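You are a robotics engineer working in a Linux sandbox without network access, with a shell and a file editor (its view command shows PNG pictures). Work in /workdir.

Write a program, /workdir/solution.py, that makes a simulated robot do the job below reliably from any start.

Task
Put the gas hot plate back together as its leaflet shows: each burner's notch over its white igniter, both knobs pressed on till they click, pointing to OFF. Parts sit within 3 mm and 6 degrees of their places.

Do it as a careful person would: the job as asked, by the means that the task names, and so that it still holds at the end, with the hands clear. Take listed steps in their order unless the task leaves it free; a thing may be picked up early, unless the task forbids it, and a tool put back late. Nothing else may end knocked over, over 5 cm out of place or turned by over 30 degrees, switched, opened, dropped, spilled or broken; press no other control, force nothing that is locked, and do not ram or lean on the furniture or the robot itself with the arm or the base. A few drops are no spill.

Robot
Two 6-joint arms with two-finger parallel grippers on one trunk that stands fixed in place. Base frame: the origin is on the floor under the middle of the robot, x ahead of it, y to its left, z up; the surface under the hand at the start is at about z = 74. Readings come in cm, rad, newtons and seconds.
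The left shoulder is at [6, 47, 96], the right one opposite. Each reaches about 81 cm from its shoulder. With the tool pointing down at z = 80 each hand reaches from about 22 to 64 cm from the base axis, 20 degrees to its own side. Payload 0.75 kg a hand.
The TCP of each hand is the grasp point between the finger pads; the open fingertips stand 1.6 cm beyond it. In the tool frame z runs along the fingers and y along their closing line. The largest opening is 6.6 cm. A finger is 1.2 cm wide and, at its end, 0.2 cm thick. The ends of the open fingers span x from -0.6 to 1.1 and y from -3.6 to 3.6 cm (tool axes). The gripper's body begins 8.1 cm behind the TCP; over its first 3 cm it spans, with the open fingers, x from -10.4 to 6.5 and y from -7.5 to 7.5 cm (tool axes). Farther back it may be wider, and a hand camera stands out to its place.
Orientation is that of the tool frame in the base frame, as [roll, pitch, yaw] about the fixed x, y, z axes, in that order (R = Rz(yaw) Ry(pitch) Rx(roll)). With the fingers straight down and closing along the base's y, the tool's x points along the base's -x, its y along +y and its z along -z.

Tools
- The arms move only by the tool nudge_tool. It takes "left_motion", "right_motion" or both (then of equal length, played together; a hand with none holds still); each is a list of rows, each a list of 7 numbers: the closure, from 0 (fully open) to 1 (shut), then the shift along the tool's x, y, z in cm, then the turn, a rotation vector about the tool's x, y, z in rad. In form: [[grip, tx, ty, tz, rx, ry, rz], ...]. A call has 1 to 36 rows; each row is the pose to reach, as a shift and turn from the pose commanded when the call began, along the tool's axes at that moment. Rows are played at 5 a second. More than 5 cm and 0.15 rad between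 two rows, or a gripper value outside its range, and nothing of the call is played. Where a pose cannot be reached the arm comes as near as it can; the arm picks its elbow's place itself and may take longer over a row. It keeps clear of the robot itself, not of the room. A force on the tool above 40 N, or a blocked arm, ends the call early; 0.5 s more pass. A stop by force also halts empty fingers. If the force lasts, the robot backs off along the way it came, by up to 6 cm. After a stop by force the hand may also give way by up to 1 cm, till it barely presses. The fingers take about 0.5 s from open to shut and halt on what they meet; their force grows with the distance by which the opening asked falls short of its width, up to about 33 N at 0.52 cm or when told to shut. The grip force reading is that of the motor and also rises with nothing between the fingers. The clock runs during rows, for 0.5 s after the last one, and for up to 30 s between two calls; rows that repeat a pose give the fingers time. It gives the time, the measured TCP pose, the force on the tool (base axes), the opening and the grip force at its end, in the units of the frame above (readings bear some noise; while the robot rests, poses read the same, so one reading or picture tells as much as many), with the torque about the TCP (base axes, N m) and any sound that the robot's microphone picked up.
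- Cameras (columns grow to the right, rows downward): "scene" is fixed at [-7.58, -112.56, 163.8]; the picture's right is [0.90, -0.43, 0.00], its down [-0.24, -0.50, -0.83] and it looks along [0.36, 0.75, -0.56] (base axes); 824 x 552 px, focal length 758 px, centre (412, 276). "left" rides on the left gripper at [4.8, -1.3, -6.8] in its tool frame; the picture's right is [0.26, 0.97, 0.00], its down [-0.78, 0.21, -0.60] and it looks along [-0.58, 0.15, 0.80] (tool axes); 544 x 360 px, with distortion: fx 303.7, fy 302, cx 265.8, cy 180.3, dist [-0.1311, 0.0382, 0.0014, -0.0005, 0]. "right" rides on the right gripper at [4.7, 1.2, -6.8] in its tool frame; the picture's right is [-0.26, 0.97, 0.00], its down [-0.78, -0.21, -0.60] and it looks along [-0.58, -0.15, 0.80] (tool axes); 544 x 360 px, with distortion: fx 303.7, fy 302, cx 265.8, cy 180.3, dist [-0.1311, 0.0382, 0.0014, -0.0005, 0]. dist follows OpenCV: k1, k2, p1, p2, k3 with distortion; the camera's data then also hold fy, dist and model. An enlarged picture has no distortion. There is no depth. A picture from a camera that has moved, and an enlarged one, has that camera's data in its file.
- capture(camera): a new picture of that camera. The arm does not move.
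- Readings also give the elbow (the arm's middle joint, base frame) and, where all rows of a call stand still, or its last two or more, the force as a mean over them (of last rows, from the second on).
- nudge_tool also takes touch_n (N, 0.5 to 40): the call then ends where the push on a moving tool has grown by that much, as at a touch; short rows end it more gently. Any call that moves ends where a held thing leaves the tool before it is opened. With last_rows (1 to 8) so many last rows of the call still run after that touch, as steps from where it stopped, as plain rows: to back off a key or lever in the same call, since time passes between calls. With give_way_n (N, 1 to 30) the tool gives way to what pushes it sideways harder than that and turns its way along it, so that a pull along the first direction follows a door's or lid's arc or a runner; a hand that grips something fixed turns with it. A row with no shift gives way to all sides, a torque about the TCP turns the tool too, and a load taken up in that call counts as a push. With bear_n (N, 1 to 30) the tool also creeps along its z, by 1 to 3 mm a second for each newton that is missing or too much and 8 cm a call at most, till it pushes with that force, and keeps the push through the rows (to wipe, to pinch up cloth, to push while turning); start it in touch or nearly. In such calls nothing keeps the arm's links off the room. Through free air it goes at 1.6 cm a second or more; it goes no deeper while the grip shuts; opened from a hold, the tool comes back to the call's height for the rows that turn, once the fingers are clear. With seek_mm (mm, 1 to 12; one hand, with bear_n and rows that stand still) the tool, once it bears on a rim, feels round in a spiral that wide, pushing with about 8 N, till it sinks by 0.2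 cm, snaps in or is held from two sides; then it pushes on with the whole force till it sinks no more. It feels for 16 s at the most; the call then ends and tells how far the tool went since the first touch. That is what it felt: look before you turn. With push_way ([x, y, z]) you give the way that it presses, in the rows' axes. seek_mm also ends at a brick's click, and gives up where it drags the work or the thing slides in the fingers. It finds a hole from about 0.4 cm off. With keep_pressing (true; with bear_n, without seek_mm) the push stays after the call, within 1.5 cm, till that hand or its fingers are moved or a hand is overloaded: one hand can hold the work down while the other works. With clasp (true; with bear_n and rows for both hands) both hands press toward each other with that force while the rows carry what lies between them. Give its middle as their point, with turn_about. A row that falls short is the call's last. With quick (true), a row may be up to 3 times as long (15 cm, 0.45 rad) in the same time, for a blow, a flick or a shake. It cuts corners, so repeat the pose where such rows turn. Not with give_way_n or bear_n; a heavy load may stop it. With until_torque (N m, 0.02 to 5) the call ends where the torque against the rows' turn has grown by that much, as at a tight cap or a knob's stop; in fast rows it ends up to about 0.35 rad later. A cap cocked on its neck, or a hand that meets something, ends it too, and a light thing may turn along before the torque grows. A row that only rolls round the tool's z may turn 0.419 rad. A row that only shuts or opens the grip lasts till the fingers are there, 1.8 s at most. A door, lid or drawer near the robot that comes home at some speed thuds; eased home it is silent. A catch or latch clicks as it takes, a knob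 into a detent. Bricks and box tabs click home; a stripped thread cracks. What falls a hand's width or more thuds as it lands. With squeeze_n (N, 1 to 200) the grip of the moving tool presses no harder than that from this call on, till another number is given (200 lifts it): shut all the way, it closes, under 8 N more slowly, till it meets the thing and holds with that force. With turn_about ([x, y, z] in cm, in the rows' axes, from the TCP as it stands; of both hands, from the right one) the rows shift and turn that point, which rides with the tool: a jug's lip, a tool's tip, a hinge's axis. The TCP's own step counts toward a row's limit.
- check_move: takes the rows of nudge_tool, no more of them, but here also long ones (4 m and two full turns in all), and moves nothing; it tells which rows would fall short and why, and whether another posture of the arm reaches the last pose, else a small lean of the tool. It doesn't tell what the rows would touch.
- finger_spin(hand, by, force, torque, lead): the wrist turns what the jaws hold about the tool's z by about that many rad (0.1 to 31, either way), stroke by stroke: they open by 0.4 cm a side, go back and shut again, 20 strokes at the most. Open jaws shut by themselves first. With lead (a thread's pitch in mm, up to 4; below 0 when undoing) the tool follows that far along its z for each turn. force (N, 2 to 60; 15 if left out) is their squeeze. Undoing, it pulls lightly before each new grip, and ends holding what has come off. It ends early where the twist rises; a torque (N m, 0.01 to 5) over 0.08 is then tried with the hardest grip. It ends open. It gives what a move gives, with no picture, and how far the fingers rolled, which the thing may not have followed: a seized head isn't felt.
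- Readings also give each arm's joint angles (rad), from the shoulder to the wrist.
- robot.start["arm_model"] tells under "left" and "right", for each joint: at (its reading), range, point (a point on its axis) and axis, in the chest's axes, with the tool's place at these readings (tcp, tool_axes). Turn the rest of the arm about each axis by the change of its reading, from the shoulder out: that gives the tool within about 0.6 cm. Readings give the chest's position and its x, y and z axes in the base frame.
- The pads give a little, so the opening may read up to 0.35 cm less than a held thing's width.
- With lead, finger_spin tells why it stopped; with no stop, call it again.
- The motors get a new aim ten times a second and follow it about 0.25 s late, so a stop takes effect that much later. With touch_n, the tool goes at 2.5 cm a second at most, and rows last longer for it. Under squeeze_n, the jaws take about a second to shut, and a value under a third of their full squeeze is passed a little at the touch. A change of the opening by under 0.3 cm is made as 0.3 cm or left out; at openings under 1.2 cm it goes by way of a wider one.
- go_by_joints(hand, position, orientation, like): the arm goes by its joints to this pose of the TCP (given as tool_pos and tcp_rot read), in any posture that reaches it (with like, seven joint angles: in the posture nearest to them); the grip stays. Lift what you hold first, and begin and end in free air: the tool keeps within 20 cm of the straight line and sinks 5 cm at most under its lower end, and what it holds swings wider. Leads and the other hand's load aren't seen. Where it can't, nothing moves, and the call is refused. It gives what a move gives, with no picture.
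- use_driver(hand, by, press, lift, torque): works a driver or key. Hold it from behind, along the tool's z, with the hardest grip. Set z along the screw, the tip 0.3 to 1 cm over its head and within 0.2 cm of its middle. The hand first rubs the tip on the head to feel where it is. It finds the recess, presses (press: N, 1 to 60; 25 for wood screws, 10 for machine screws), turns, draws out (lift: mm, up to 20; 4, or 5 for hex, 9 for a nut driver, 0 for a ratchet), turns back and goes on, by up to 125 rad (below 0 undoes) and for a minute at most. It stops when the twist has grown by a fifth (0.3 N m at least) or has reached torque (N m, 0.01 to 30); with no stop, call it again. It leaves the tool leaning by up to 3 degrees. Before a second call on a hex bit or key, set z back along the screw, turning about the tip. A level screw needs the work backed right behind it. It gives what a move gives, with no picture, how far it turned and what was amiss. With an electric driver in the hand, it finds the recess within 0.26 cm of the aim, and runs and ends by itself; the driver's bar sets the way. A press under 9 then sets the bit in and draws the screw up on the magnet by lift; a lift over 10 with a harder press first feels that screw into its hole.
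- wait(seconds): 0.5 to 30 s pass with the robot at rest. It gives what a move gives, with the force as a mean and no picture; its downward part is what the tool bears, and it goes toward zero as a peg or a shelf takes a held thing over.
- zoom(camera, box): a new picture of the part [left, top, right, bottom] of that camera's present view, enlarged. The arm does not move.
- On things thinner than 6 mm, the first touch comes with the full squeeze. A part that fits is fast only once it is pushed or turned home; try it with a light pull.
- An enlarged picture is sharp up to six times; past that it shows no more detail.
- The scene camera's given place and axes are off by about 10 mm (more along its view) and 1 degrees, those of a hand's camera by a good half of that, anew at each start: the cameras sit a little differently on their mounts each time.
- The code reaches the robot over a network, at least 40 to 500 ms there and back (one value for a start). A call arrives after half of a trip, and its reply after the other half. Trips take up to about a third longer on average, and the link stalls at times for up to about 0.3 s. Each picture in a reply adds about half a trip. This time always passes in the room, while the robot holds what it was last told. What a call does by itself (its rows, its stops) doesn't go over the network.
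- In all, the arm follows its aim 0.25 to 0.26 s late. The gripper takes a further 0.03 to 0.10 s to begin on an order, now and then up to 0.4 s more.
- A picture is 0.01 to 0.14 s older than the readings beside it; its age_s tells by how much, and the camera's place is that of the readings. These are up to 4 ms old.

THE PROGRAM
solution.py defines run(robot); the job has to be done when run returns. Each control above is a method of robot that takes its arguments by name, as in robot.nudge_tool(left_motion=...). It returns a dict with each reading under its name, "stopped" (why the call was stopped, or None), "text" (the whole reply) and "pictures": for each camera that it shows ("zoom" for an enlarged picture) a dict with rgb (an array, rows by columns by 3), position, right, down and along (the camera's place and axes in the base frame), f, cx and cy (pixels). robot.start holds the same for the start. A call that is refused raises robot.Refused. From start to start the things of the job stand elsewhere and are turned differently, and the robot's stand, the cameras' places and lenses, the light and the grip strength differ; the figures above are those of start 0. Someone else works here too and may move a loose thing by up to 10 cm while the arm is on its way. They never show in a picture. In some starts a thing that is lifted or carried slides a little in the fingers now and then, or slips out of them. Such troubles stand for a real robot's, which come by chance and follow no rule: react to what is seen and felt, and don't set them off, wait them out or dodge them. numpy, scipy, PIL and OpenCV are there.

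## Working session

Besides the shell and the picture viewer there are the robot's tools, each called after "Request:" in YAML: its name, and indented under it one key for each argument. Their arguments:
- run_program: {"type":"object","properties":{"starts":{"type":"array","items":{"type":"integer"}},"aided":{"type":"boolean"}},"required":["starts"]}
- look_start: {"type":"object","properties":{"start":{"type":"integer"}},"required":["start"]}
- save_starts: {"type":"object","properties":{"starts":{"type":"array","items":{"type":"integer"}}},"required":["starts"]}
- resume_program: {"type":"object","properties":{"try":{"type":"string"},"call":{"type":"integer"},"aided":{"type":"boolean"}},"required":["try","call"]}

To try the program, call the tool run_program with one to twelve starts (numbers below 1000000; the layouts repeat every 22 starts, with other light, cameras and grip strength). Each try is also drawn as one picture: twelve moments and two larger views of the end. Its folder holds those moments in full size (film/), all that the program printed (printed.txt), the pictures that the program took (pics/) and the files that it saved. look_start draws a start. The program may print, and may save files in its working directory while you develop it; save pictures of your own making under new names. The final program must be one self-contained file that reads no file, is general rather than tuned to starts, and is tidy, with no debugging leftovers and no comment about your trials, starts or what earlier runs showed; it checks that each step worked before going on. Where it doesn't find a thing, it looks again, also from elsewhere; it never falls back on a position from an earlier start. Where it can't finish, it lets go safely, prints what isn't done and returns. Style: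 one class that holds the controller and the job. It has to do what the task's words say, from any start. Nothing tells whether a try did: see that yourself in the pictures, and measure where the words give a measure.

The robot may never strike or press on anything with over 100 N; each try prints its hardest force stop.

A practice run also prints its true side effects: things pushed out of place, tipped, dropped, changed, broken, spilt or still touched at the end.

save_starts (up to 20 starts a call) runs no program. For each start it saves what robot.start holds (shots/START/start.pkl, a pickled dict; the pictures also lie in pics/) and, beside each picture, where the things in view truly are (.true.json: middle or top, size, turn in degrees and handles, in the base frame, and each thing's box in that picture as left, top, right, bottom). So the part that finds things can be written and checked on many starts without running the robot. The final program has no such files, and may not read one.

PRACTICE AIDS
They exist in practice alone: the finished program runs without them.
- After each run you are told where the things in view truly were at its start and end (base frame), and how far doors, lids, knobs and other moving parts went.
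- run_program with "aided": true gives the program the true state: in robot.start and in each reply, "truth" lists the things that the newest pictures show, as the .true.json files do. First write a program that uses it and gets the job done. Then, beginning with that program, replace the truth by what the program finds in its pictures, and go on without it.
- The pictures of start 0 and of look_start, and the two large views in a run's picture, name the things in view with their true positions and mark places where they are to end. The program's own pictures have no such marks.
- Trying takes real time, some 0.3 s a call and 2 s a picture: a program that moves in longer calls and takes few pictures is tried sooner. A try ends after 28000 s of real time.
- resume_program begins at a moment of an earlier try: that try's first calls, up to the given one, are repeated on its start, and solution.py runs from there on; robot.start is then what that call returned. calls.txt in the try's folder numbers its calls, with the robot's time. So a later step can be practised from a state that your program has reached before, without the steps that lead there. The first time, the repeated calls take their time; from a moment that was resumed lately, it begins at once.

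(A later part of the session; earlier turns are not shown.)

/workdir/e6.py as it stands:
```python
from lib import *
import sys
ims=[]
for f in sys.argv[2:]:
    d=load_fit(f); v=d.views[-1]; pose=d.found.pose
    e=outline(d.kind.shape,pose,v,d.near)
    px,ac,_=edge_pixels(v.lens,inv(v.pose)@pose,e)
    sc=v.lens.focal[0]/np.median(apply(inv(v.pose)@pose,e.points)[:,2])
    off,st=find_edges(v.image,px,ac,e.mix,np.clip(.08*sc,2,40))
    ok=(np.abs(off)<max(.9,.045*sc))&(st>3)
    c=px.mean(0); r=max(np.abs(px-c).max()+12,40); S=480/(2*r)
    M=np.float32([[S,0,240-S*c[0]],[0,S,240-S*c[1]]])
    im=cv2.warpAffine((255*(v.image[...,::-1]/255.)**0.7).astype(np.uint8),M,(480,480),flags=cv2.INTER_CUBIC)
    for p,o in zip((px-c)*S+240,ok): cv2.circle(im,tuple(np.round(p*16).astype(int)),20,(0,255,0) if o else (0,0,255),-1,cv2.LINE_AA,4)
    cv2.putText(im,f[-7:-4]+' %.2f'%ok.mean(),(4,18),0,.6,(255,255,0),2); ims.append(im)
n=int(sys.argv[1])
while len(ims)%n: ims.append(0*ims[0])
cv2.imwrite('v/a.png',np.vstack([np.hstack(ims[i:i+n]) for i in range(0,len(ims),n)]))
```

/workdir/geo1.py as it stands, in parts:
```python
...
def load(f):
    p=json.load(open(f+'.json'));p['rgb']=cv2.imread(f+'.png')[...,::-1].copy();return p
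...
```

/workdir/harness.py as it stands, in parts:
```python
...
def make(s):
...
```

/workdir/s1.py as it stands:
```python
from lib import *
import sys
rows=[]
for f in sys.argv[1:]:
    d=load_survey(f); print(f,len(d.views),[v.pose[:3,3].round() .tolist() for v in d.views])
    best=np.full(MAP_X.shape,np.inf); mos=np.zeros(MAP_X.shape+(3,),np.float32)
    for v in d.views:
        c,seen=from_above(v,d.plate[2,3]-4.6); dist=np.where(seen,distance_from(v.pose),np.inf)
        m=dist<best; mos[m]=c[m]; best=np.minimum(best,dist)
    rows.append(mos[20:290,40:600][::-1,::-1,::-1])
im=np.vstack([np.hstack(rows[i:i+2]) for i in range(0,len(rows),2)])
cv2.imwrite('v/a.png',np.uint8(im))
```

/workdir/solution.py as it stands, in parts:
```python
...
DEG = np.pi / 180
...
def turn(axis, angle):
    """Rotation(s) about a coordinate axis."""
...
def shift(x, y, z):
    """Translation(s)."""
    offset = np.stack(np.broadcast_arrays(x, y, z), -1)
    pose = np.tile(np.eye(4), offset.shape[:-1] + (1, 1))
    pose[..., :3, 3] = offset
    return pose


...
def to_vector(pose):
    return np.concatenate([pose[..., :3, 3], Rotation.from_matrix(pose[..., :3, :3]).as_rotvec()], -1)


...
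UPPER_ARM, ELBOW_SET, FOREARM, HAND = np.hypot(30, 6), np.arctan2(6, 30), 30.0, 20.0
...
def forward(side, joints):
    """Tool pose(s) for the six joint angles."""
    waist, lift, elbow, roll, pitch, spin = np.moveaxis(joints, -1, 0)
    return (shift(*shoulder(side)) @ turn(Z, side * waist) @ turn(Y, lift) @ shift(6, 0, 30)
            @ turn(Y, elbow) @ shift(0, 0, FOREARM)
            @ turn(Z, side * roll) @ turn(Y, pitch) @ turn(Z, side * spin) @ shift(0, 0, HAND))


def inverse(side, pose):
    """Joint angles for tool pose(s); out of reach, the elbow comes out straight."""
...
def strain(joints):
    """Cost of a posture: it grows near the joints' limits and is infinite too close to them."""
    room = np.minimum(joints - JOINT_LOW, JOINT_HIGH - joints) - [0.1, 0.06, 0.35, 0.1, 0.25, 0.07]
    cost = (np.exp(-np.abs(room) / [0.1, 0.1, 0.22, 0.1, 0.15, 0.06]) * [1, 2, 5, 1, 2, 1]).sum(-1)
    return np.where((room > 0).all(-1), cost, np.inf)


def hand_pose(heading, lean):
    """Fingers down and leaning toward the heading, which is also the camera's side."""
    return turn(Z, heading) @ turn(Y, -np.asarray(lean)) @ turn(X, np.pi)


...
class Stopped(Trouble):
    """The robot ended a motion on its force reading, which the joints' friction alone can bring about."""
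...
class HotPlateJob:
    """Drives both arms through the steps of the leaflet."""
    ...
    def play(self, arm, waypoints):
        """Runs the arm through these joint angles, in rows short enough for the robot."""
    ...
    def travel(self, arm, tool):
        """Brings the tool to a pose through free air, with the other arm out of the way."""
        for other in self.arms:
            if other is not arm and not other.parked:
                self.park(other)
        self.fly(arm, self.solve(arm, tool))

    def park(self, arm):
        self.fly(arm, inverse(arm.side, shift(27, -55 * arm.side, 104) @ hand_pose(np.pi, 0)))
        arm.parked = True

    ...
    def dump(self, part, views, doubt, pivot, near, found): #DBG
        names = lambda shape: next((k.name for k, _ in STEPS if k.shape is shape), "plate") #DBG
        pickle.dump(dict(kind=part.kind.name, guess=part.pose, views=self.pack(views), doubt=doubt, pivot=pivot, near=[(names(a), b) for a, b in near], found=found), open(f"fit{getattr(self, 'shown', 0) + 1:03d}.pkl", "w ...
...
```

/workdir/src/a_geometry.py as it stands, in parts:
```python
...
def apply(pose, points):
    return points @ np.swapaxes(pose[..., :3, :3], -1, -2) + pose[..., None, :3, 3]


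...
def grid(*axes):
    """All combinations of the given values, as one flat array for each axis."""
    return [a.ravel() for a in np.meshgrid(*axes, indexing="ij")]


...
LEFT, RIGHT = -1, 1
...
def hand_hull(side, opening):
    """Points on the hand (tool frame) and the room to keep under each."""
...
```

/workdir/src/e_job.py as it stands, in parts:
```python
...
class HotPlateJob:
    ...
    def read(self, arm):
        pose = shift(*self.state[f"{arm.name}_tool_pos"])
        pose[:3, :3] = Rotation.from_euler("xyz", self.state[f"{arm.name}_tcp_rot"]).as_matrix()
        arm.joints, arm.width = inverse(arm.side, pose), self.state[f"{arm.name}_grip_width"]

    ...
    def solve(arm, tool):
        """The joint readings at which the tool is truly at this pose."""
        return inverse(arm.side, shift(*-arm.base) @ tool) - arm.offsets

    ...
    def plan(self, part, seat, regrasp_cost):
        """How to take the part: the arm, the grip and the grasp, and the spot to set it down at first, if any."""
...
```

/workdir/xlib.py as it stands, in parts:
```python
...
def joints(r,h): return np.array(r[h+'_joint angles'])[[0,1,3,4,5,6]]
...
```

```bash
cd /workdir; f() { grep -v "plate view\|  plate " runs/$1/log.txt | sed -n "$2" | awk '{$1=$1};1' | cut -c1-${3:-120}; }; f 025_start11 '17,48p'; echo; grep -n "plan cost" runs/025_start7/log.txt | head -4;  f 025_start7 '56,76p'
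```

```text
[fit2] knob 0.87 134 n1 [31.28 3.15 74.96] tilt 30.9 yaw 108.8
seat error [-15.22 -1.05 -6.06] tilt 30.9 yaw 107.3
plan cost 1.6 left w1.2 lean 16 None [1.6 5.2 inf 5. ]
[fit3] knob 0.98 84 n1 [31.19 3.04 74.97] tilt 30.9 yaw 108.7
[fit4] knob 0.96 86 n1 [31.19 3.03 74.99] tilt 31.0 yaw 108.6
settle 0 miss 0.22 h 0.27 err [-0.07 0.05 0.59 -0.08 -0.54 -0.26]
[fit5] knob 0.98 85 n1 [31.18 2.97 75.06] tilt 31.0 yaw 108.6
settle 1 miss 0.02 h -0.10 err [ 0.05 -0.2 0.38 -0.12 -0.16 0.16]
lower 0.28 [-0.27 0.42 -0.01] [-5.4, 16.7, 5.4]
lower 0.08 [-0.15 0.36 -0.14] [-5.6, 18.3, 5.2]
at grasp [ 0.378 -0.079 0.162 -0.002 0.009 0.005]
width 1.09
[fit6] knob 0.81 44 n1 [31.21 2.72 77.9 ] tilt 30.8 yaw 108.4
held width 1.09 [-0.342 0.027 -0.048 -0.001 -0.013 -0.004]
place tip 0 [ 0.92 0.83 1.03 -0.33 1.07 -2.14]
[fit7] knob 0.80 41 n1 [46.26 4.55 85.65] tilt 0.5 yaw 0.7
held width 1.09 [-0.313 0.011 -0.123 -0.009 -0.02 0.007]
[fit8] knob 0.86 43 n8 [46.27 4.57 83.25] tilt 8.6 yaw 1.6
held width 1.09 [-0.138 0.012 -0.187 -0.011 -0.169 0.007]
settle 0 miss 0.30 h 0.26 err [-0.08 -0.04 0.27 0.08 -0.47 -0.1 ]
[fit9] knob 0.86 43 n1 [46.57 4.53 83.27] tilt 0.4 yaw 1.5
held width 1.09 [-0.133 0.006 -0.213 -0.011 -0.163 0.009]
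settle 1 miss 0.08 h 0.21 err [ 0.03 0.18 0.05 -0.06 -0.07 -0.04]
[fit10] knob 0.86 43 n1 [46.54 4.6 83.2 ] tilt 0.4 yaw 1.6
held width 1.09 [-0.13 0.006 -0.214 -0.011 -0.166 0.01 ]
settle 2 miss 0.06 h 0.17 err [ 0.11 0.2 -0.05 -0.32 0.05 0.11]
lower -0.02 [ 0. -0.21 1.06] [-1.2, -4.2, 16.9]
lower -0.84 [ 0.11 -0.2 0.99] [-4.8, 2.2, 19.8]
NOT IN
place tip 0 [ 0.97 0.79 1.17 -0.52 0.94 -1.95]
[fit11] knob 0.89 41 n1 [46.21 4.58 85.22] tilt 2.0 yaw 1.1
held width 1.09 [-0.234 0.002 -0.237 0.005 -0.189 0.022]

39:   plan cost 4.9 right w3.4 lean 31 None [inf inf 7.1 4.9]
75:   plan cost 11.8 left w1.2 lean 40 [42.25 22.  ] [inf inf inf inf]
101:   plan cost 12.1 left w1.2 lean 40 [42.25 22.  ] [ inf 13.1  inf  inf]
127:   plan cost 11.6 left w1.2 lean 25 [34.25  4.5 ] [inf inf inf inf]
[fit12] knob 0.66 55 n3 [28.35 9.9 74.7 ] tilt 32.5 yaw 112.7
settle 0 miss 0.87 h 0.84 err [ 0.04 1.43 0.24 -0.1 -0.05 0.36]
[fit13] knob 0.78 62 n3 [28.32 9.92 74.73] tilt 32.2 yaw 112.1
settle 1 miss 0.80 h 1.00 err [-0.05 1.38 0.5 -0.47 -0.54 -0.74]
[fit14] knob 0.74 57 n3 [28.29 9.9 74.75] tilt 32.2 yaw 112.4
settle 2 miss 0.84 h 1.26 err [-0.41 1.27 0.98 -0.77 -0.96 -0.71]
[fit15] knob 0.78 61 n1 [28.27 9.9 74.76] tilt 32.2 yaw 112.2
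settle 3 miss 0.91 h 1.20 err [-0.4 1.02 1.32 -0.71 -1.13 -0.58]
[fit16] knob 0.79 62 n1 [28.26 9.9 74.8 ] tilt 32.2 yaw 112.1
settle 4 miss 0.93 h 1.10 err [-0.29 1.09 1.16 -0.35 -0.95 -0.34]
[fit17] knob 0.80 66 n1 [28.24 9.89 74.83] tilt 32.2 yaw 112.1
settle 5 miss 0.79 h 0.96 err [-0. 1.37 0.47 -0.49 -0.45 -0.3 ]
[fit18] knob 0.86 67 n1 [28.21 9.86 74.84] tilt 32.2 yaw 111.9
settle 6 miss 0.89 h 1.02 err [-0.26 1.28 0.71 -0.26 -0.42 -0.35]
[fit19] knob 0.86 70 n1 [28.21 9.85 74.88] tilt 32.2 yaw 111.6
settle 7 miss 0.89 h 0.88 err [ 0. 1.21 0.71 -0.22 -0.44 -0.15]
[fit20] knob 0.86 70 n1 [28.17 9.84 74.89] tilt 32.2 yaw 111.6
settle 8 miss 0.95 h 0.91 err [-0.08 1.38 0.48 -0.05 -0.15 -0.18]
[fit21] knob 0.87 71 n1 [28.09 9.83 74.88] tilt 32.2 yaw 111.4
settle 9 miss 1.02 h 0.88 err [-0.08 1.36 0.52 -0.08 -0.06 -0.07]
TROUBLE the left hand could not be lined up
```

```bash
cd /workdir && grep -v "plate view\|  plate \|lower\|press\|held\|settle" runs/025_start9/log.txt | sed -n '6,50p' | awk '{$1=$1};1' | cut -c1-110
```

```text
SURVEY 1 11
found grate 0.99 [53.9 35.1 75. ] tilt 4 yaw 79
found grate 0.92 [ 53.7 -35.9 75.6] tilt 1 yaw -0
found drip pan 0.93 [ 37.2 -42. 75.6] tilt 1 yaw 1
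found small burner 0.84 [33.8 -4.9 75.4] tilt 4 yaw -65
found large cap 0.83 [28.3 5.7 75.4] tilt 3 yaw -0
found small cap 0.78 [ 27.3 -26.4 75.1] tilt 41 yaw 5
found knob 0.78 [27. -4.9 74.7] tilt 29 yaw -91
== knob 9.5 592.6
[fit1] knob 0.83 134 n1 [27.14 -4.9 74.8 ] tilt 28.1 yaw -94.8
[fit2] knob 0.83 134 n1 [27.14 -4.9 74.8 ] tilt 28.1 yaw -94.9
seat error [-15.28 -9.46 -6.4 ] tilt 28.1 yaw -94.8
plan cost 3.8 left w3.4 lean 16 None [inf 3.8 inf inf]
[fit3] knob 0.78 72 n1 [27.1 -4.84 74.84] tilt 28.1 yaw -94.6
[fit4] knob 0.77 72 n3 [27.09 -4.86 74.89] tilt 28.1 yaw -94.3
[fit5] knob 0.76 72 n3 [27.09 -4.87 74.89] tilt 28.3 yaw -93.3
at grasp [ 0.102 0.48 0.017 -0.016 -0.001 0.001]
width 3.21
[fit6] knob 0.85 47 n4 [26.83 -4.69 77.94] tilt 26.4 yaw -86.4
place tip 0 [0.86 0.69 1.35 0.01 0.84 2.73]
[fit7] knob 0.90 57 n1 [42.43 4.49 85.64] tilt 1.3 yaw -1.9
[fit8] knob 0.85 52 n1 [42.5 4.47 83.22] tilt 0.5 yaw 0.7
[fit9] knob 0.87 55 n1 [42.48 4.39 83.19] tilt 0.7 yaw -1.0
[fit10] knob 0.87 55 n1 [42.46 4.49 83.08] tilt 0.3 yaw 0.1
heard: snap
[fit11] knob 0.93 80 n1 [42.49 4.51 81.12] tilt 0.5 yaw -1.6
seat error [-0.01 0.01 -0.06] tilt 0.5 yaw -1.5
== knob -9.5 695.0
SURVEY 2 12
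found large burner 0.62 [58.9 20.2 75.6] tilt 2 yaw -114
SURVEY 3 12
SURVEY 4 12
SURVEY 5 10
found drip pan 0.72 [32.7 35.5 75.5] tilt 1 yaw -3
found knob 0.64 [34.4 -4.7 75.6] tilt 34 yaw 121
[fit12] knob 0.32 21 n1 [34.38 -4.74 75.57] tilt 34.5 yaw 121.1
TROUBLE no knob was found
SURVEY 6 12
found knob 0.71 [33.6 -5.4 75.2] tilt 32 yaw 77
[fit13] knob 0.38 22 n1 [33.56 -5.37 75.21] tilt 32.4 yaw 77.1
SURVEY 7 12
found knob 0.64 [58.9 21.4 75.5] tilt 3 yaw -142
[fit14] knob 0.23 39 n1 [58.89 21.38 75.48] tilt 3.0 yaw -142.1
SURVEY 8 12
SURVEY 9 10
```

```bash
cd /workdir && grep "plate view\|mount\|calibrated" -A0 runs/025_start9/log.txt | awk '{$1=$1};1' | cut -c1-100 | head -22; grep -A2 calibrated runs/025_start9/log.txt | tail -2; sed -n '100,104p' runs/025_start7/calls.txt | cut -c1-300; grep -c . runs/025_start7/calls.txt; grep -i "short\|near\|clear" runs/025_start7/calls.txt | head -3 | cut -c1-400
```

```text
mount left [ 0.251 0.045 0.259 0.002 0.002 -0.01 ] 1.0
plate view 0.9 299 [ 0.67 -0.2 0.77 0.04 -0.09 0.01]
plate view 0.89 547 [-0.29 -0.16 0.01 0.06 -0.07 -0.01]
plate view 0.88 516 [-0.31 -1.21 1.32 0.04 -0.05 0. ]
plate view 0.88 643 [-1.04 -2.08 1.04 0.04 -0.05 -0.02]
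plate view 0.9 684 [-2.55 -1.33 -0.87 0.06 -0.04 -0.04]
plate view 0.91 481 [-0.71 -0.02 -0.6 0.05 -0.06 -0.01]
plate view 0.89 682 [-2.42 -0.17 -1.94 0.07 -0.05 -0.02]
plate view 0.84 548 [-1.54 0.79 -2.97 0.07 -0.05 0.01]
plate view 0.91 525 [-0.28 0.62 -0.99 0.06 -0.07 0. ]
mount right [ 0.358 -0.369 0.188 -0. 0.003 -0.009] 1.0
plate view 0.89 406 [-0.58 1.14 0.08 0.02 -0.02 0.05]
plate view 0.85 501 [-0.32 1.2 0.71 0.02 -0.03 0.05]
plate view 0.89 294 [-0.23 1.34 0.25 0.02 -0.05 0.08]
plate view 0.87 498 [-1.75 1.7 -0.45 0.02 0.01 0.09]
plate view 0.81 609 [ 0.71 0.08 0.12 -0.01 -0.04 0.03]
plate view 0.82 611 [-0.98 -0.17 -1.08 -0.02 0.02 0.04]
plate view 0.78 402 [-0.26 0.21 -1.21 -0.03 0.01 0.03]
plate view 0.93 469 [-0.57 -0. -0.36 -0.01 -0.01 0.03]
plate view 0.85 493 [ 0.04 0.61 0.51 0.02 -0.04 0.04]
calibrated [50.72 -4.99 81.04] -0.12 rms [0.53 0.67 1.12 0.85 0.58 0.42] 18
   [-0.99 -0.46  0.2   3.83  0.65  2.04] [0.01 0.2  0.01]
   [-0.39 -0.12 -0.22  1.32  1.71 -1.69] [-0.01 -0.2  -0.01]
100 451.8 s nudge_tool
101 454.9 s nudge_tool
102 455.4 s capture
103 462.7 s nudge_tool
104 463.0 s capture
434
```

```bash
cd /workdir && python e6.py 4 runs/025_start11/fit00{6,7,8}.pkl runs/025_start11/fit011.pkl && python -c "
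import cv2;im=cv2.imread('v/a.png');cv2.imwrite('v/a.png',cv2.resize(im,None,fx=.7,fy=.7,interpolation=cv2.INTER_AREA))"
```

```text
(no output)
```

View /workdir/v/a.png

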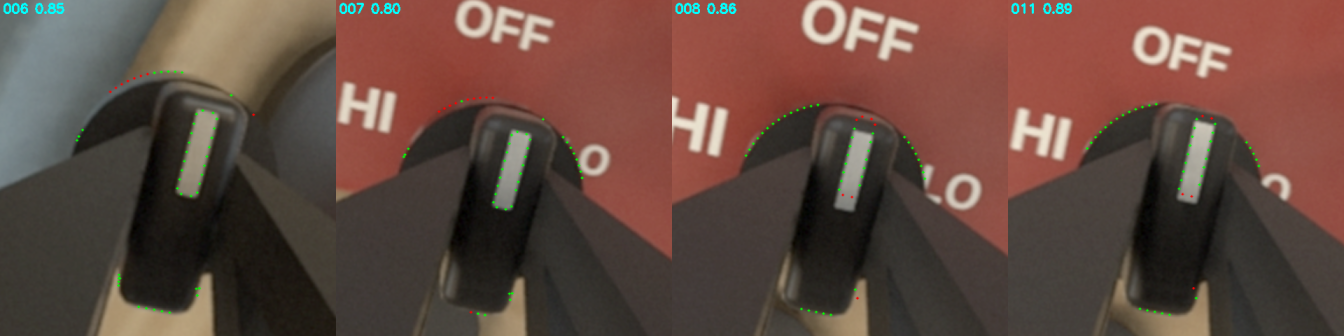

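```bash
cd /workdir && awk '/== knob -9.5/,0' runs/025_start11/log.txt | grep -v "  plate " | head -16 | awk '{$1=$1};1' | cut -c1-110;  grep -c "NOT IN" runs/025*/log.txt; awk '/== drip pan 9.5/,/== drip pan -9.5/' runs/025_start20/log.txt | grep -v "  plate \|settle" | awk '{$1=$1};1' | cut -c1-130 | head -32; python s1.py runs/025_start9/survey{1,2}.pkl | cut -c1-10
```

```text
== knob -9.5 934.9
SURVEY 2 12
found drip pan 0.86 [35.8 32.9 75.4] tilt 0 yaw -0
found knob 0.70 [31.5 -6.4 75.1] tilt 32 yaw 116
[fit15] knob 0.86 153 n1 [31.48 -6.42 74.82] tilt 31.7 yaw 114.1
[fit16] knob 0.86 153 n1 [31.48 -6.41 74.82] tilt 31.7 yaw 114.1
seat error [-15.26 8.38 -6.2 ] tilt 31.7 yaw 112.6
plan cost 1.7 right w1.2 lean 7 None [inf inf 1.7 3.5]
[fit17] knob 0.83 82 n1 [31.47 -6.26 74.95] tilt 31.7 yaw 113.8
[fit18] knob 0.85 85 n1 [31.44 -6.28 74.99] tilt 31.7 yaw 113.7
settle 0 miss 0.90 h 0.91 err [ 0.04 1.55 -0.02 0.01 0.15 -0.14]
[fit19] knob 0.88 83 n1 [31.42 -6.28 74.99] tilt 31.6 yaw 113.6
settle 1 miss 1.11 h 1.48 err [-0.56 1.34 1.46 -1.01 -1.7 1.02]
[fit20] knob 0.88 84 n1 [31.42 -6.29 74.99] tilt 31.6 yaw 113.6
settle 2 miss 1.10 h 1.55 err [-0.52 1.59 1.18 -1.27 -1.17 1.09]
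[fit21] knob 0.87 83 n1 [31.44 -6.26 74.99] tilt 31.6 yaw 113.6
runs/025_start1/log.txt:1
runs/025_start11/log.txt:1
runs/025_start2/log.txt:0
runs/025_start20/log.txt:0
runs/025_start7/log.txt:0
runs/025_start9/log.txt:0
== drip pan 9.5 819.0
[fit23] drip pan 0.82 414 n1 [43.97 20.56 75.11] tilt 0.4 yaw -0.3
[fit24] drip pan 0.81 411 n1 [43.96 20.56 75.12] tilt 0.0 yaw -0.3
seat error [-14.57 22.34 -5.75] tilt 0.0 yaw 0.0
plan cost 2.6 left w0.2 lean 33 None [2.6 inf]
[fit25] drip pan 0.91 176 n1 [44.01 20.4 75.21] tilt 0.2 yaw -0.3
[fit26] drip pan 0.91 167 n1 [44.01 20.37 75.24] tilt 0.5 yaw -0.3
[fit27] drip pan 0.91 165 n1 [44.01 20.4 75.28] tilt 0.5 yaw -0.3
lower 0.21 [-0.17 0.11 0.15] [-5.9, 7.0, 5.9]
lower 0.01 [-0.19 0.14 -0.01] [-6.5, 7.9, 5.7]
at grasp [ 0.158 -0.163 0.069 -0.004 0.013 -0.001]
width 0.15
[fit28] drip pan 0.99 110 n1 [44.31 19.57 78.3 ] tilt 1.1 yaw -0.6
held width 0.15 [-0.522 -0.006 -0.428 0.008 -0.026 0.001]
place tip 0 [ 0.76 0.94 0.97 -0.45 0.64 -2.01]
STOP stopped in row 4 (left hand): the held thing left the tool; the commanded pose is now the measured one [ 0.93 0.7 1.36 -0.47 
TROUBLE the left arm stopped: stopped in row 4 (left hand): the held thing left the tool; the commanded pose is now the measured o
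lower 0.09 [0.12 0.1 0.76] [-7.8, 9.2, 12.8]
lower -0.53 [0.28 0.08 0.62] [-7.7, 11.1, 17.3]
[fit29] drip pan 0.80 399 n1 [42.98 18.37 75.11] tilt 0.1 yaw 0.7
[fit30] drip pan 0.77 388 n1 [42.97 18.33 75.16] tilt 0.0 yaw 0.7
seat error [-15.59 20.12 -5.71] tilt 0.0 yaw 0.0
plan cost 2.6 left w0.2 lean 33 None [2.6 8. ]
[fit31] drip pan 0.83 161 n1 [43.05 18.28 75.23] tilt 0.2 yaw 0.7
[fit32] drip pan 0.85 156 n1 [43.02 18.28 75.26] tilt 0.3 yaw 0.7
[fit33] drip pan 0.83 151 n1 [43.05 18.27 75.26] tilt 0.4 yaw 0.7
lower 0.16 [-0.14 0.12 0.18] [-2.8, 5.2, 5.9]
lower -0.04 [-0.18 0.15 -0.09] [-3.7, 6.9, 6.3]
at grasp [ 0.105 -0.189 0.123 0.002 0.007 0.004]
width 0.15
[fit34] drip pan 0.99 111 n1 [43.03 17.5 78.32] tilt 1.2 yaw 0.6
held width 0.15 [-0.439 -0.01 -0.518 0.006 -0.01 0.003]
runs/025_s
runs/025_s
```

View /workdir/v/a.png

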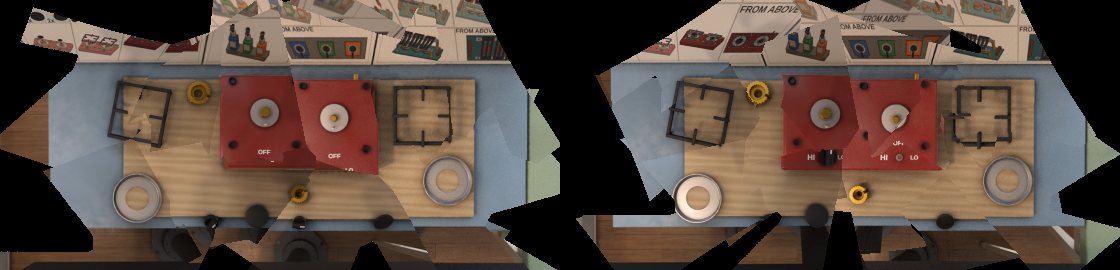

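```bash
cd /workdir && cat > x4.py <<'EOF'
def run(robot):
    job=HotPlateJob(robot); rng=np.random.default_rng(0); out=[]
    for arm in job.arms: job.park(arm)
    arm=job.arms[1]
    job.travel(arm, shift(30,-10,100)@hand_pose(np.pi/3,0))
    for k in range(260):
        heading=rng.uniform(-np.pi,np.pi); tilt=rng.uniform(10,45)*DEG
        T=shift(rng.uniform(24,33),rng.uniform(-30,5),rng.uniform(75.5,79))@turn(Y,-tilt)@hand_pose(heading,rng.uniform(-20,40)*DEG)
        q=inverse(arm.side,T)
        if not np.isfinite(strain(q)): continue
        path=forward(arm.side,np.linspace(arm.aim,q,7)[1:])
        g=rng.uniform(0,1)
        rows=[[g,*r] for r in to_vector(inv(forward(arm.side,arm.aim))@path).tolist()]
        try: r=robot.check_move(right_motion=rows); txt=r["text"]
        except robot.Refused as e: txt="REFUSED "+str(e)
        out.append((T,g,txt))
    pickle.dump(out,open("probe.pkl","wb"))
EOF
cat src/*.py x4.py > solution.py
```

```text
(no output)
```

Request:
run_program:
  starts: [11]

```text
start 11: the program ran to its end; ended at 129 s after 180 calls; force stops 0; side effects: none; picture: runs/026_start11/film.png
truly, at the start (base frame, cm): gas hot plate middle [56.5, -4.9, 79.1], turned -89.0 degrees; drip pan middle [36.7, 32.8, 75.9], turned -70.0 degrees; large burner middle [34.7, 13.2, 76.2], turned 33.0 degrees; large burner cap middle [38.1, 4.8, 75.8], turned -89.0 degrees; burner grate middle [58.3, 29.1, 77.3], turned -92.0 degrees; drip pan middle [40.6, -44.7, 75.9], turned -107.0 degrees; small burner middle [36.9, -25.8, 76.2], turned -85.0 degrees; small burner cap middle [40.9, -15.4, 75.8], turned -88.0 degrees; burner grate middle [63.1, -33.6, 76.7], turned 6.0 degrees; burner knob middle [31.3, 3.0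, 76.0], turned 20.0 degrees; burner knob middle [31.5, -6.5, 76.0], turned 28.0 degrees; hot plate board middle [50.2, -5.0, 74.6], turned -89.0 degrees
truly, at the end (base frame, cm): gas hot plate middle [56.5, -4.9, 79.1], turned -89.0 degrees; drip pan middle [36.7, 32.8, 75.9], turned -70.0 degrees; large burner middle [34.7, 13.2, 76.2], turned 33.0 degrees; large burner cap middle [38.1, 4.8, 75.8], turned -89.0 degrees; burner grate middle [58.3, 29.1, 77.3], turned -92.0 degrees; drip pan middle [40.6, -44.7, 75.9], turned -107.0 degrees; small burner middle [36.9, -25.8, 76.2], turned -85.0 degrees; small burner cap middle [40.9, -15.4, 75.8], turned -88.0 degrees; burner grate middle [63.1, -33.6, 76.7], turned 6.0 degrees; burner knob middle [31.3, 3.0, 76.0], turned 20.0 degrees; burner knob middle [31.5, -6.5, 76.0], turned 28.0 degrees; hot plate board middle [50.2, -5.0, 74.6], turned -89.0 degrees
```

```bash
cd /workdir && cat src/*.py > solution.py; python - <<'EOF'
import pickle,re,collections
o=pickle.load(open('runs/026_start11/probe.pkl','rb'))
c=collections.Counter(re.sub(r'-?[\d.]+','#',t)[:330] for _,_,t in o)
for k,v in c.most_common(8): print(v,k)
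print([t for _,_,t in o if 'row 6' in t or 'rows' in t][1][:700])
EOF
```

```text
64 every row is in reach
26 right hand would fall short: row #, #, # (row #: joint # at its end (# is at the shoulder); short by # cm and # rad; another posture of the arm reaches the last pose)
14 right hand would fall short: row # (row #: joint # at its end (# is at the shoulder); short by # cm and # rad; another posture of the arm reaches the last pose)
13 right hand would fall short: row #, # (row #: joint # at its end (# is at the shoulder); short by # cm and # rad; another posture of the arm reaches the last pose)
10 right hand would fall short: row #, # (row #: joint # at its end (# is at the shoulder); short by # cm and # rad; no clear posture reaches the last pose from here; it does with the tool turned by [#, #, #] rad about the base axes)
8 right hand would fall short: row #, #, # (row #: joint # at its end (# is at the shoulder); short by # cm and # rad; no clear posture reaches the last pose from here; it does with the tool turned by [#, #, #] rad about the base axes)
7 right hand would fall short: row # (row #: the arm would meet the robot's body; short by # cm and # rad; no clear posture reaches the last pose from here; it does with the tool turned by [#, #, #] rad about the base axes)
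7 right hand would fall short: row #, #, #, # (row #: joint # at its end (# is at the shoulder); short by # cm and # rad; another posture of the arm reaches the last pose)
right hand would fall short: row 6 (row 6: joint 6 at its end (1 is at the shoulder); short by 2.1 cm and 2.67 rad; another posture of the arm reaches the last pose)
```

```bash
cd /workdir && cat > p3.py <<'EOF'
exec(open('harness.py').read())
o=pickle.load(open('runs/026_start11/probe.pkl','rb'))
D=[(T,g,'body' in t or 'meet' in t) for T,g,t in o if 'every row' in t or ('meet' in t)]
print(len(D),sum(d[2] for d in D))
def boxdist(p,x0,z0):
    dx=p[:,0]-x0; dz=p[:,2]-z0
    return np.where((dx<0)&(dz<0),np.maximum(dx,dz),np.hypot(np.maximum(dx,0),np.maximum(dz,0))).min()
def dense(op):
    h=hand_hull(RIGHT,op)[0]
    extra=np.c_[tuple(grid([-2.5,2.5],[-7.5,-4,0,4,7.5],[-9.5,-11]))]
    arm=np.c_[tuple(grid([-3,3],[-3,3],[-11,-13,-15,-17,-20]))]
    return np.vstack([h,extra,arm])
for name,H in (('hull',lambda op:hand_hull(RIGHT,op)[0]),('dense',dense)):
  for x0,z0 in ((16.5,83.3),(16.5,85),(18,83.3),(20,83.3)):
    d=np.array([boxdist(apply(T,H((1-g)*6.59)),x0,z0) for T,g,_ in D]); hit=np.array([h for *_,h in D])
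    print(name,x0,z0,'hit:',np.sort(d[hit])[-7:].round(1),'free:',np.sort(d[~hit])[:9].round(1))
EOF
python p3.py
```

```text
72 8
hull 16.5 83.3 hit: [-3.5 -2.  -2.  -1.9 -1.5 -0.7 -0.2] free: [-1.  -0.9 -0.6 -0.1  0.1  0.1  0.5  0.7  0.7]
hull 16.5 85 hit: [-3.5 -2.1 -2.  -1.9 -1.5 -0.7 -0.2] free: [-1.8 -1.6 -1.6 -0.8 -0.1  0.1  0.3  0.5  0.5]
hull 18 83.3 hit: [-5.  -3.4 -3.  -3.  -2.2 -2.1 -1.7] free: [-2.5 -2.1 -1.6 -1.6 -1.4 -1.  -0.8 -0.8 -0.6]
hull 20 83.3 hit: [-5.4 -5.2 -5.  -4.1 -3.7 -3.5 -2.8] free: [-3.2 -3.  -3.  -2.8 -2.3 -2.1 -2.  -1.8 -1.7]
dense 16.5 83.3 hit: [-3.6 -2.7 -2.1 -2.  -2.  -1.3 -1.2] free: [-1.2 -1.  -0.9 -0.6 -0.6 -0.   0.1  0.1  0.7]
dense 16.5 85 hit: [-3.6 -2.7 -2.4 -2.1 -2.  -1.8 -1.3] free: [-1.8 -1.8 -1.6 -1.6 -1.1 -0.8 -0.7 -0.5  0.1]
dense 18 83.3 hit: [-5.1 -3.6 -3.4 -3.  -2.6 -2.2 -2.1] free: [-2.5 -2.1 -1.6 -1.6 -1.4 -1.2 -1.2 -1.  -0.8]
dense 20 83.3 hit: [-5.4 -5.2 -5.  -4.1 -3.8 -3.5 -2.8] free: [-3.2 -3.1 -3.  -3.  -2.8 -2.3 -2.1 -2.  -1.9]
```

```bash
cd /workdir && cat > p4.py <<'EOF'
exec(open('harness.py').read())
def log(*a): print(*a)
for run,s,fitn,seatn in (('025_start11',11,16,1),('025_start7',7,10,1)):
    job=make(s); d=pickle.load(open(f'runs/{run}/fit{fitn:03d}.pkl','rb')); P=d['found'].pose
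    part=min(job.parts,key=lambda p:norm((p.pose-P)[:3,3])); part.pose=P
    arm,g,grasp,spot=job.plan(part,job.seats[seatn],4)
    T=shift(*(3.2*P[:3,2]))@P@grasp; pts=apply(T,hand_hull(arm.side,6.59)[0])
    print(job.solve(arm,T), T[:3,3], pts[np.argsort(pts[:,0])[:6]])
    d=pickle.load(open(f'runs/{run}/fit{fitn+3:03d}.pkl','rb')); v=d['views'][0]; T=v['pose']@inv(v['mount']); pts=apply(T,hand_hull(arm.side,6.59)[0])
    print('actual',inverse(arm.side,T),T[:3,3],pts[np.argsort(pts[:,0])[:6]])
EOF
python p4.py
```

```text
   plan cost 2.2 right w1.2 lean -5 None [inf inf 2.2 3.4]
[ 1.26  0.51  1.87 -0.81  0.65 -0.12] [28.07 -6.26 80.1 ] [[16.09  1.82 87.76]
 [17.29 -7.83 83.14]
 [17.54  1.32 85.86]
 [17.87  2.74 88.88]
 [18.48 -7.53 81.43]
 [19.22 -6.82 84.36]]
actual [ 1.33  0.6   1.67 -0.77  0.95 -0.12] [28.06 -5.11 81.4 ] [[16.54  5.22 86.7 ]
 [16.95 -5.06 83.58]
 [18.07  4.31 85.04]
 [18.3  -5.15 81.97]
 [18.32  6.11 87.85]
 [18.33 -9.66 84.98]]
   plan cost 11.8 left w1.2 lean 40 [44.4 28.5] [inf 13. inf inf]
[ 1.27  0.85  1.28 -0.38  1.59  0.39] [25.44  9.11 79.81] [[16.48  3.2  83.4 ]
 [17.01  4.58 81.9 ]
 [17.19  7.13 87.7 ]
 [17.51  6.06 79.94]
 [17.84  9.02 85.19]
 [18.17  5.17 82.64]]
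actual [ 1.27  0.84  1.25 -0.37  1.6   0.4 ] [25.74  8.45 80.7 ] [[16.84  2.5  84.35]
 [17.35  3.85 82.82]
 [17.44  6.55 88.55]
 [17.86  5.28 80.83]
 [18.08  8.38 86.  ]
 [18.51  4.47 83.55]]
```

```bash
cd /workdir && grep "==\|plan cost\|NOTE\|TROUBLE\|seat error\|NOT IN\|place tip" runs/025_start1/log.txt | grep -v "seat error \[ *-\?[0-9][0-9]\." | awk '{$1=$1};1' | cut -c1-100 | sed -n '1,62p'
```

```text
== knob 9.5 583.5
seat error [-5.84 -7.89 -5.91] tilt 0.0 yaw -168.8
plan cost 8.6 right w1.2 lean 16 [ 51.573 -34.676] [inf inf inf inf]
plan cost 5.1 right w1.2 lean 43 None [inf 6.8 5.1 6.6]
place tip 0 [ 0.94 0.96 0.94 -0.74 0.95 -1.82]
seat error [ 0.03 0.01 -0.06] tilt 1.4 yaw -0.3
== knob -9.5 750.6
seat error [ -1.18 -14.61 -5.88] tilt 0.0 yaw 90.8
plan cost 0.7 right w1.2 lean 13 None [inf inf 0.7 4.1]
place tip 0 [ 0.55 0.64 1.36 -0.11 0.97 -2.51]
NOT IN
place tip 0 [ 0.56 0.64 1.37 -0.14 0.97 -2.53]
seat error [-0. 0.01 -0.03] tilt 0.3 yaw 0.0
== drip pan 9.5 866.9
plan cost 6.2 left w0.2 lean 41 None [6.2 inf]
place tip 0 [ 0.68 1.11 0.71 -0.32 0.59 -2.35]
seat error [ 0.02 -0.1 0.02] tilt 0.2 yaw 0.0
== drip pan -9.5 982.7
plan cost 0.7 right w0.2 lean 16 None [inf 0.7]
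place tip 0 [ 0.44 0.74 1.27 -0.2 0.84 -1.83]
seat error [-0.07 -0.07 0. ] tilt 0.1 yaw 0.0
== large burner 9.5 1104.2
plan cost 14.0 left w5.6 lean 7 [42.36 10.491] [inf inf]
plan cost 8.9 right w5.6 lean 46 None [inf 8.9]
place tip 3 [ 0.69 1.08 0.77 -0.28 0.5 -2.76]
seat error [-0.07 0.01 -0.11] tilt 2.6 yaw -0.5
== small burner -9.5 1319.8
seat error [ 6.79 14.93 -6.34] tilt 0.0 yaw -84.1
plan cost 5.7 right w4.4 lean 13 None [inf 5.7]
place tip 6 [ 0.48 0.97 0.77 -0.17 1.14 -2.52]
seat error [-0.08 0.02 0. ] tilt 5.9 yaw 0.1
NOTE check failed
seat error [-0.02 0.03 -0.05] tilt 0.0 yaw 0.2
== large cap 9.5 1428.1
plan cost 7.5 right w5.8 lean 43 None [12.8 7.5]
place tip 6 [0.62 1.05 0.79 0.25 0.49 2.82]
seat error [ 0. -0.04 0.06] tilt 4.9 yaw 0.0
NOTE check failed
seat error [ 0.03 -0.01 0.04] tilt 0.0 yaw 0.0
== small cap -9.5 1547.8
plan cost 2.4 right w4.6 lean 31 None [inf 2.4]
place tip 0 [ 0.49 0.79 1.15 -0.28 0.74 -2.55]
seat error [-0.03 0.07 -0.02] tilt 0.7 yaw 0.0
== grate 9.5 1632.6
seat error [-0.61 27.53 -5.83] tilt 0.0 yaw -13.3
plan cost 12.8 left w0.8 lean 13 [46.621 25.419] [14.6 inf]
plan cost 6.4 left w0.8 lean 46 None [6.4 inf]
place tip 0 [ 0.81 1.01 0.89 -0.83 0.76 -1.85]
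TROUBLE the left hand could not be lined up
seat error [0.68 1.85 0.23] tilt 0.0 yaw 2.8
plan cost 7.9 right w0.8 lean 46 None [8.2 7.9]
place tip 0 [ 0.77 0.88 1.1 -0.82 0.73 -1.8 ]
TROUBLE the right arm is blocked
seat error [ -0.59 -45.23 -5.72] tilt 0.0 yaw 1.9
plan cost 10.1 right w0.8 lean 40 None [ inf 10.1]
place tip 0 [0.48 1.04 0.74 0.73 1.09 1.78]
TROUBLE the grate has slipped
TROUBLE no grate was found
TROUBLE no grate was found
TROUBLE no grate was found
TROUBLE no grate was found
TROUBLE no grate was found
```

```bash
cd /workdir && awk '/plan cost 6.4 left/,/no grate/' runs/025_start1/log.txt | grep -v "  plate \|lower" | sed 's/stopped in row.*measured one//' | awk '{$1=$1};1' | cut -c1-100 | uniq -w 9 -c | sed -n '6,75p'
```

```text
      1 settle 1 miss 0.06 h 0.03 err [-0.07 0.08 -0.09 -0.05 0.22 0.23]
      1 at grasp [-0.108 0.39 0.187 -0.007 -0.001 -0.008]
      1 width 0.78
      1 [fit112] grate 0.97 91 n1 [46.7 25.62 77.5 ] tilt 2.6 yaw -1.6
      1 held width 0.78 [ 0.075 0.032 -0.21 0.022 -0.013 0.025]
      1 place tip 0 [ 0.81 1.01 0.89 -0.83 0.76 -1.85]
      1 [fit113] grate 0.95 82 n1 [64.14 -0.69 83.51] tilt 2.4 yaw 89.9
      1 held width 0.78 [ 0.074 0.033 -0.206 0.033 -0.027 0.029]
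      1 [fit114] grate 0.96 70 n1 [64.23 -0.83 81.42] tilt 0.1 yaw 89.7
      1 held width 0.78 [ 0.069 0.033 -0.203 0.024 -0.017 0.015]
      1 settle 0 miss 0.36 h -0.75 err [-0.08 -0.61 0.1 0.02 -0.67 0.23]
      1 [fit115] grate 0.82 68 n1 [64.42 -0.97 81.88] tilt 0.4 yaw 89.1
      1 held width 0.78 [ 0.049 0.032 -0.199 0.022 -0.012 0.021]
      1 settle 1 miss 0.08 h -0.27 err [ 0.16 -0.39 0.46 -0.42 -0.22 0.56]
      1 [fit116] grate 0.97 72 n1 [64.16 -1.03 81.49] tilt 1.4 yaw 89.2
      1 held width 0.78 [ 0.066 0.03 -0.202 0.025 -0.024 0.025]
      1 settle 2 miss 0.22 h -0.52 err [-0.19 -0.55 0.19 -0.09 -0.29 0.22]
      7 STOP [ 0.8 1. 0.87 -0.8 0.8 -1.89] [-9.9, 10.9, -0.5] line_up settle_over
      1 TROUBLE the left hand could not be lined up
     12 STOP [ 0.79 0.99 0.85 -0.77 0.81 -1.83] [-3.6, 5.0, -0.2] fly travel
      1 [fit117] grate 0.88 641 n1 [65.02 0.78 81.08] tilt 1.7 yaw 92.1
      1 [fit118] grate 0.68 462 n1 [65.01 0.81 81.16] tilt 0.0 yaw 92.2
      1 seat error [0.68 1.85 0.23] tilt 0.0 yaw 2.8
      1 plan cost 7.9 right w0.8 lean 46 None [8.2 7.9]
      1 [fit119] grate 0.66 172 n3 [64.95 0.62 81.12] tilt 0.3 yaw 92.7
      1 [fit120] grate 0.61 150 n3 [64.91 0.59 81.12] tilt 0.4 yaw 92.7
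      1 settle 0 miss 0.05 h 0.03 err [-0.11 -0.08 0.11 0.57 -0.24 -0.59]
      1 at grasp [ 0.068 -0.042 -0.155 -0.002 0.002 0. ]
      1 width 0.78
      1 [fit121] grate 0.93 87 n2 [64.41 0.37 81.57] tilt 4.6 yaw 92.7
      1 held width 0.78 [-0.251 0.014 0.284 -0.034 -0. -0.034]
      1 place tip 0 [ 0.77 0.88 1.1 -0.82 0.73 -1.8 ]
     12 STOP [ 0.78 0.93 0.96 -0.71 0.83 -2.01] [-10.8, -12.0, -2.1] fly travel
      1 TROUBLE the right arm is blocked
     12 STOP [ 0.78 0.91 0.93 -0.67 0.89 -2.09] [-12.2, -12.2, -1.5] fly travel
      1 [fit122] grate 0.15 108 n1 [63.86 -0.38 84.8 ] tilt 7.0 yaw 92.4
      1 SURVEY 2 6
      1 [fit123] grate 0.98 725 n1 [ 63.22 -46.26 75.21] tilt 0.2 yaw 1.3
      1 [fit124] grate 0.99 728 n1 [ 63.21 -46.26 75.2 ] tilt 0.0 yaw 1.3
      1 seat error [ -0.59 -45.23 -5.72] tilt 0.0 yaw 1.9
      1 plan cost 10.1 right w0.8 lean 40 None [ inf 10.1]
      1 [fit125] grate 0.97 113 n1 [ 63.28 -46.2 75.22] tilt 0.1 yaw 1.4
      1 [fit126] grate 1.00 87 n1 [ 63.28 -46.23 75.24] tilt 0.2 yaw 1.3
      1 settle 0 miss 0.10 h 0.26 err [-0.02 0.39 -0.13 0. 0.19 0.18]
      1 at grasp [ 0.159 0.028 0.023 0. 0.004 -0.014]
      1 width 0.78
      1 [fit127] grate 0.98 50 n1 [ 63.49 -46.64 77.5 ] tilt 1.1 yaw 0.9
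      1 held width 0.78 [-0.232 0.004 -0.059 0.013 -0.003 0.021]
      1 place tip 0 [0.48 1.04 0.74 0.73 1.09 1.78]
      1 [fit128] grate 0.51 27 n8 [64.32 -1.33 84.21] tilt 1.1 yaw -0.5
      1 TROUBLE the grate has slipped
     12 STOP [0.44 0.99 0.72 0.68 1.18 1.83] [-28.2, -14.5, -2.8] fly travel
      1 [fit129] grate 0.19 121 n1 [65.02 -4.94 83.88] tilt 5.0 yaw -4.7
      1 SURVEY 3 7
      1 SURVEY 4 11
      1 SURVEY 5 12
      1 SURVEY 6 10
      1 TROUBLE no grate was found
```

```bash
cd /workdir && cat > x4.py <<'EOF'
def run(robot):
    job=HotPlateJob(robot)
    for arm in job.arms: job.park(arm)
    def P(*a): log(*a)
    for arm in job.arms:
      other=job.arms[0] if arm is job.arms[1] else job.arms[1]
      if not other.parked: job.park(other)
      def posture(e): return np.array([0.65,1.374-(e-ELBOW_SET)/2-0.2,e,-0.3,0.8,-2.5])
      near=posture(1.3)
      def go(q):
          pose=forward(arm.side,q)
          job.state=robot.go_by_joints(hand=arm.name,position=pose[:3,3].tolist(),like=np.insert(q,2,0).tolist(),orientation=Rotation.from_matrix(pose[:3,:3]).as_euler("xyz").tolist())
          job.read(arm); arm.aim=q if not job.state["stopped"] else arm.joints
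          if job.state["stopped"]: raise Stopped(job.state["stopped"])
      def line(q,step):
          job.play(arm,list(np.linspace(arm.aim,q,2+int(np.abs(q-arm.aim).max()/step))[1:]))
      def stairs(q,step=0.02):
          up=np.minimum(arm.aim,q); up[[0,3,4,5]]=q[[0,3,4,5]]
          up=up-DEG*np.array([0,3,1.5,0,0,0])
          line(up,step); line(q,step)
      def home():
          for _ in range(8):
              with suppress(Stopped): return go(near)
      for e in (0.75,0.62,0.52):
        for name,f in (("line.04",lambda q:line(q,.04)),("line.01",lambda q:line(q,.01)),("stairs",stairs),("joints",go)):
            home(); res=[]
            for q in (posture(e),near):
                if q is near:
                    for _ in range(4):
                        with suppress(Stopped): stairs(posture(e)); break
                t=job.state["time"]
                try: f(q); res.append(f"ok e{arm.joints[2]:.2f} F{norm(job.state[arm.name+'_ft_force']):.0f} {job.state['time']-t:.0f}s")
                except Stopped: res.append(f"STOP e{arm.joints[2]:.2f} F{norm(job.state[arm.name+'_ft_force']):.0f}")
            P("RES",arm.name,e,name,res)
      home(); job.park(arm)
EOF
cat src/*.py x4.py > solution.py
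```

```text
(no output)
```

Request:
run_program:
  starts: [1]

```text
start 1: the program ran to its end; ended at 578 s after 177 calls; force stops 3, the hardest at 40 N; side effects: none; picture: runs/027_start1/film.png
truly, at the start (base frame, cm): gas hot plate middle [62.1, -10.8, 79.1], turned -91.0 degrees; drip pan middle [46.9, 24.7, 75.9], turned -75.0 degrees; large burner middle [38.0, 7.7, 76.0], turned -115.0 degrees; large burner cap middle [44.0, -0.5, 75.8], turned -91.0 degrees; burner grate middle [64.2, 26.1, 77.3], turned -104.0 degrees; drip pan middle [41.6, -47.0, 75.9], turned 148.0 degrees; small burner middle [56.8, -35.3, 76.2], turned -175.0 degrees; small burner cap middle [43.6, -21.9, 75.8], turned -91.0 degrees; burner grate middle [62.8, -46.6, 77.3], turned 1.0 degrees; burner knob middle [47.1, -8.9, 76.5], turned 100.0 degrees; burner knob middle [40.0, -12.5, 76.5], turned -88.0 degrees; hot plate board middle [55.8, -10.7, 74.6], turned -91.0 degrees
truly, at the end (base frame, cm): gas hot plate middle [62.1, -10.8, 79.1], turned -91.0 degrees; drip pan middle [46.9, 24.7, 75.9], turned -75.0 degrees; large burner middle [38.0, 7.7, 76.0], turned -115.0 degrees; large burner cap middle [44.0, -0.5, 75.8], turned -91.0 degrees; burner grate middle [64.2, 26.1, 77.3], turned -104.0 degrees; drip pan middle [41.6, -47.0, 75.9], turned 148.0 degrees; small burner middle [56.8, -35.3, 76.2], turned -175.0 degrees; small burner cap middle [43.6, -21.9, 75.8], turned -91.0 degrees; burner grate middle [62.8, -46.6, 77.3], turned 1.0 degrees; burner knob middle [47.1, -8.9, 76.5], turned 100.0 degrees; burner knob middle [40.0, -12.5, 76.5], turned -88.0 degrees
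```

```bash
cd /workdir && cat src/*.py > solution.py; grep RES runs/027*/log.txt
```

```text
RES left 0.75 line.04 ['ok e0.77 F32 4s', 'ok e1.30 F24 4s']
RES left 0.75 line.01 ['ok e0.75 F18 13s', 'ok e1.30 F25 13s']
RES left 0.75 stairs ['ok e0.75 F29 11s', 'ok e1.30 F8 11s']
RES left 0.75 joints ['ok e0.76 F33 2s', 'ok e1.30 F25 2s']
RES left 0.62 line.04 ['ok e0.64 F35 4s', 'ok e1.31 F25 4s']
RES left 0.62 line.01 ['ok e0.64 F15 16s', 'ok e1.29 F23 16s']
RES left 0.62 stairs ['ok e0.62 F4 14s', 'STOP e0.61 F8']
RES left 0.62 joints ['ok e0.63 F34 2s', 'ok e1.30 F24 2s']
RES left 0.52 line.04 ['ok e0.52 F35 5s', 'ok e1.29 F24 5s']
RES left 0.52 line.01 ['ok e0.52 F36 18s', 'STOP e0.62 F29']
RES left 0.52 stairs ['ok e0.52 F13 16s', 'ok e1.30 F8 15s']
RES left 0.52 joints ['ok e0.52 F36 2s', 'ok e1.30 F24 2s']
RES right 0.75 line.04 ['ok e0.77 F26 4s', 'ok e1.30 F22 4s']
RES right 0.75 line.01 ['ok e0.75 F28 13s', 'ok e1.31 F22 13s']
RES right 0.75 stairs ['ok e0.76 F7 11s', 'ok e1.30 F4 11s']
RES right 0.75 joints ['ok e0.77 F25 2s', 'ok e1.30 F21 2s']
RES right 0.62 line.04 ['ok e0.64 F4 4s', 'ok e1.30 F21 4s']
RES right 0.62 line.01 ['ok e0.63 F13 16s', 'ok e1.30 F21 16s']
RES right 0.62 stairs ['ok e0.63 F27 14s', 'ok e1.30 F6 14s']
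RES right 0.62 joints ['ok e0.65 F27 2s', 'ok e1.29 F20 2s']
RES right 0.52 line.04 ['ok e0.52 F26 5s', 'ok e1.31 F21 5s']
RES right 0.52 line.01 ['ok e0.53 F25 18s', 'ok e1.31 F21 18s']
RES right 0.52 stairs ['ok e0.53 F6 16s', 'ok e1.30 F4 15s']
RES right 0.52 joints ['ok e0.53 F28 2s', 'ok e1.30 F21 2s']
```

```bash
cd /workdir && awk '$2>1700 && $2<1830 {printf "%s:%s ", $1, substr($4,1,2)}' runs/025_start1/calls.txt; ls runs/025_start1/pics | tail -1
```

```text
524:nu 525:zo 526:nu 527:zo 528:nu 529:nu 530:nu 531:nu 532:nu 533:ca 534:nu 535:nu 536:nu 537:nu 538:nu 539:nu 540:nu 541:nu 542:nu 543:nu 544:nu 545:zo 546:nu 547:zo 548:nu 549:nu 550:zo 551:nu 552:zo 553:nu 554:zo 555:nu 556:nu 557:nu 558:nu 559:nu 560:ca 561:nu 562:nu 563:nu 564:ca 565:nu 566:ca 567:nu 568:ca 569:nu 570:ca 571:nu 572:nu 573:nu 574:nu 575:nu 576:nu 998_left.png
```

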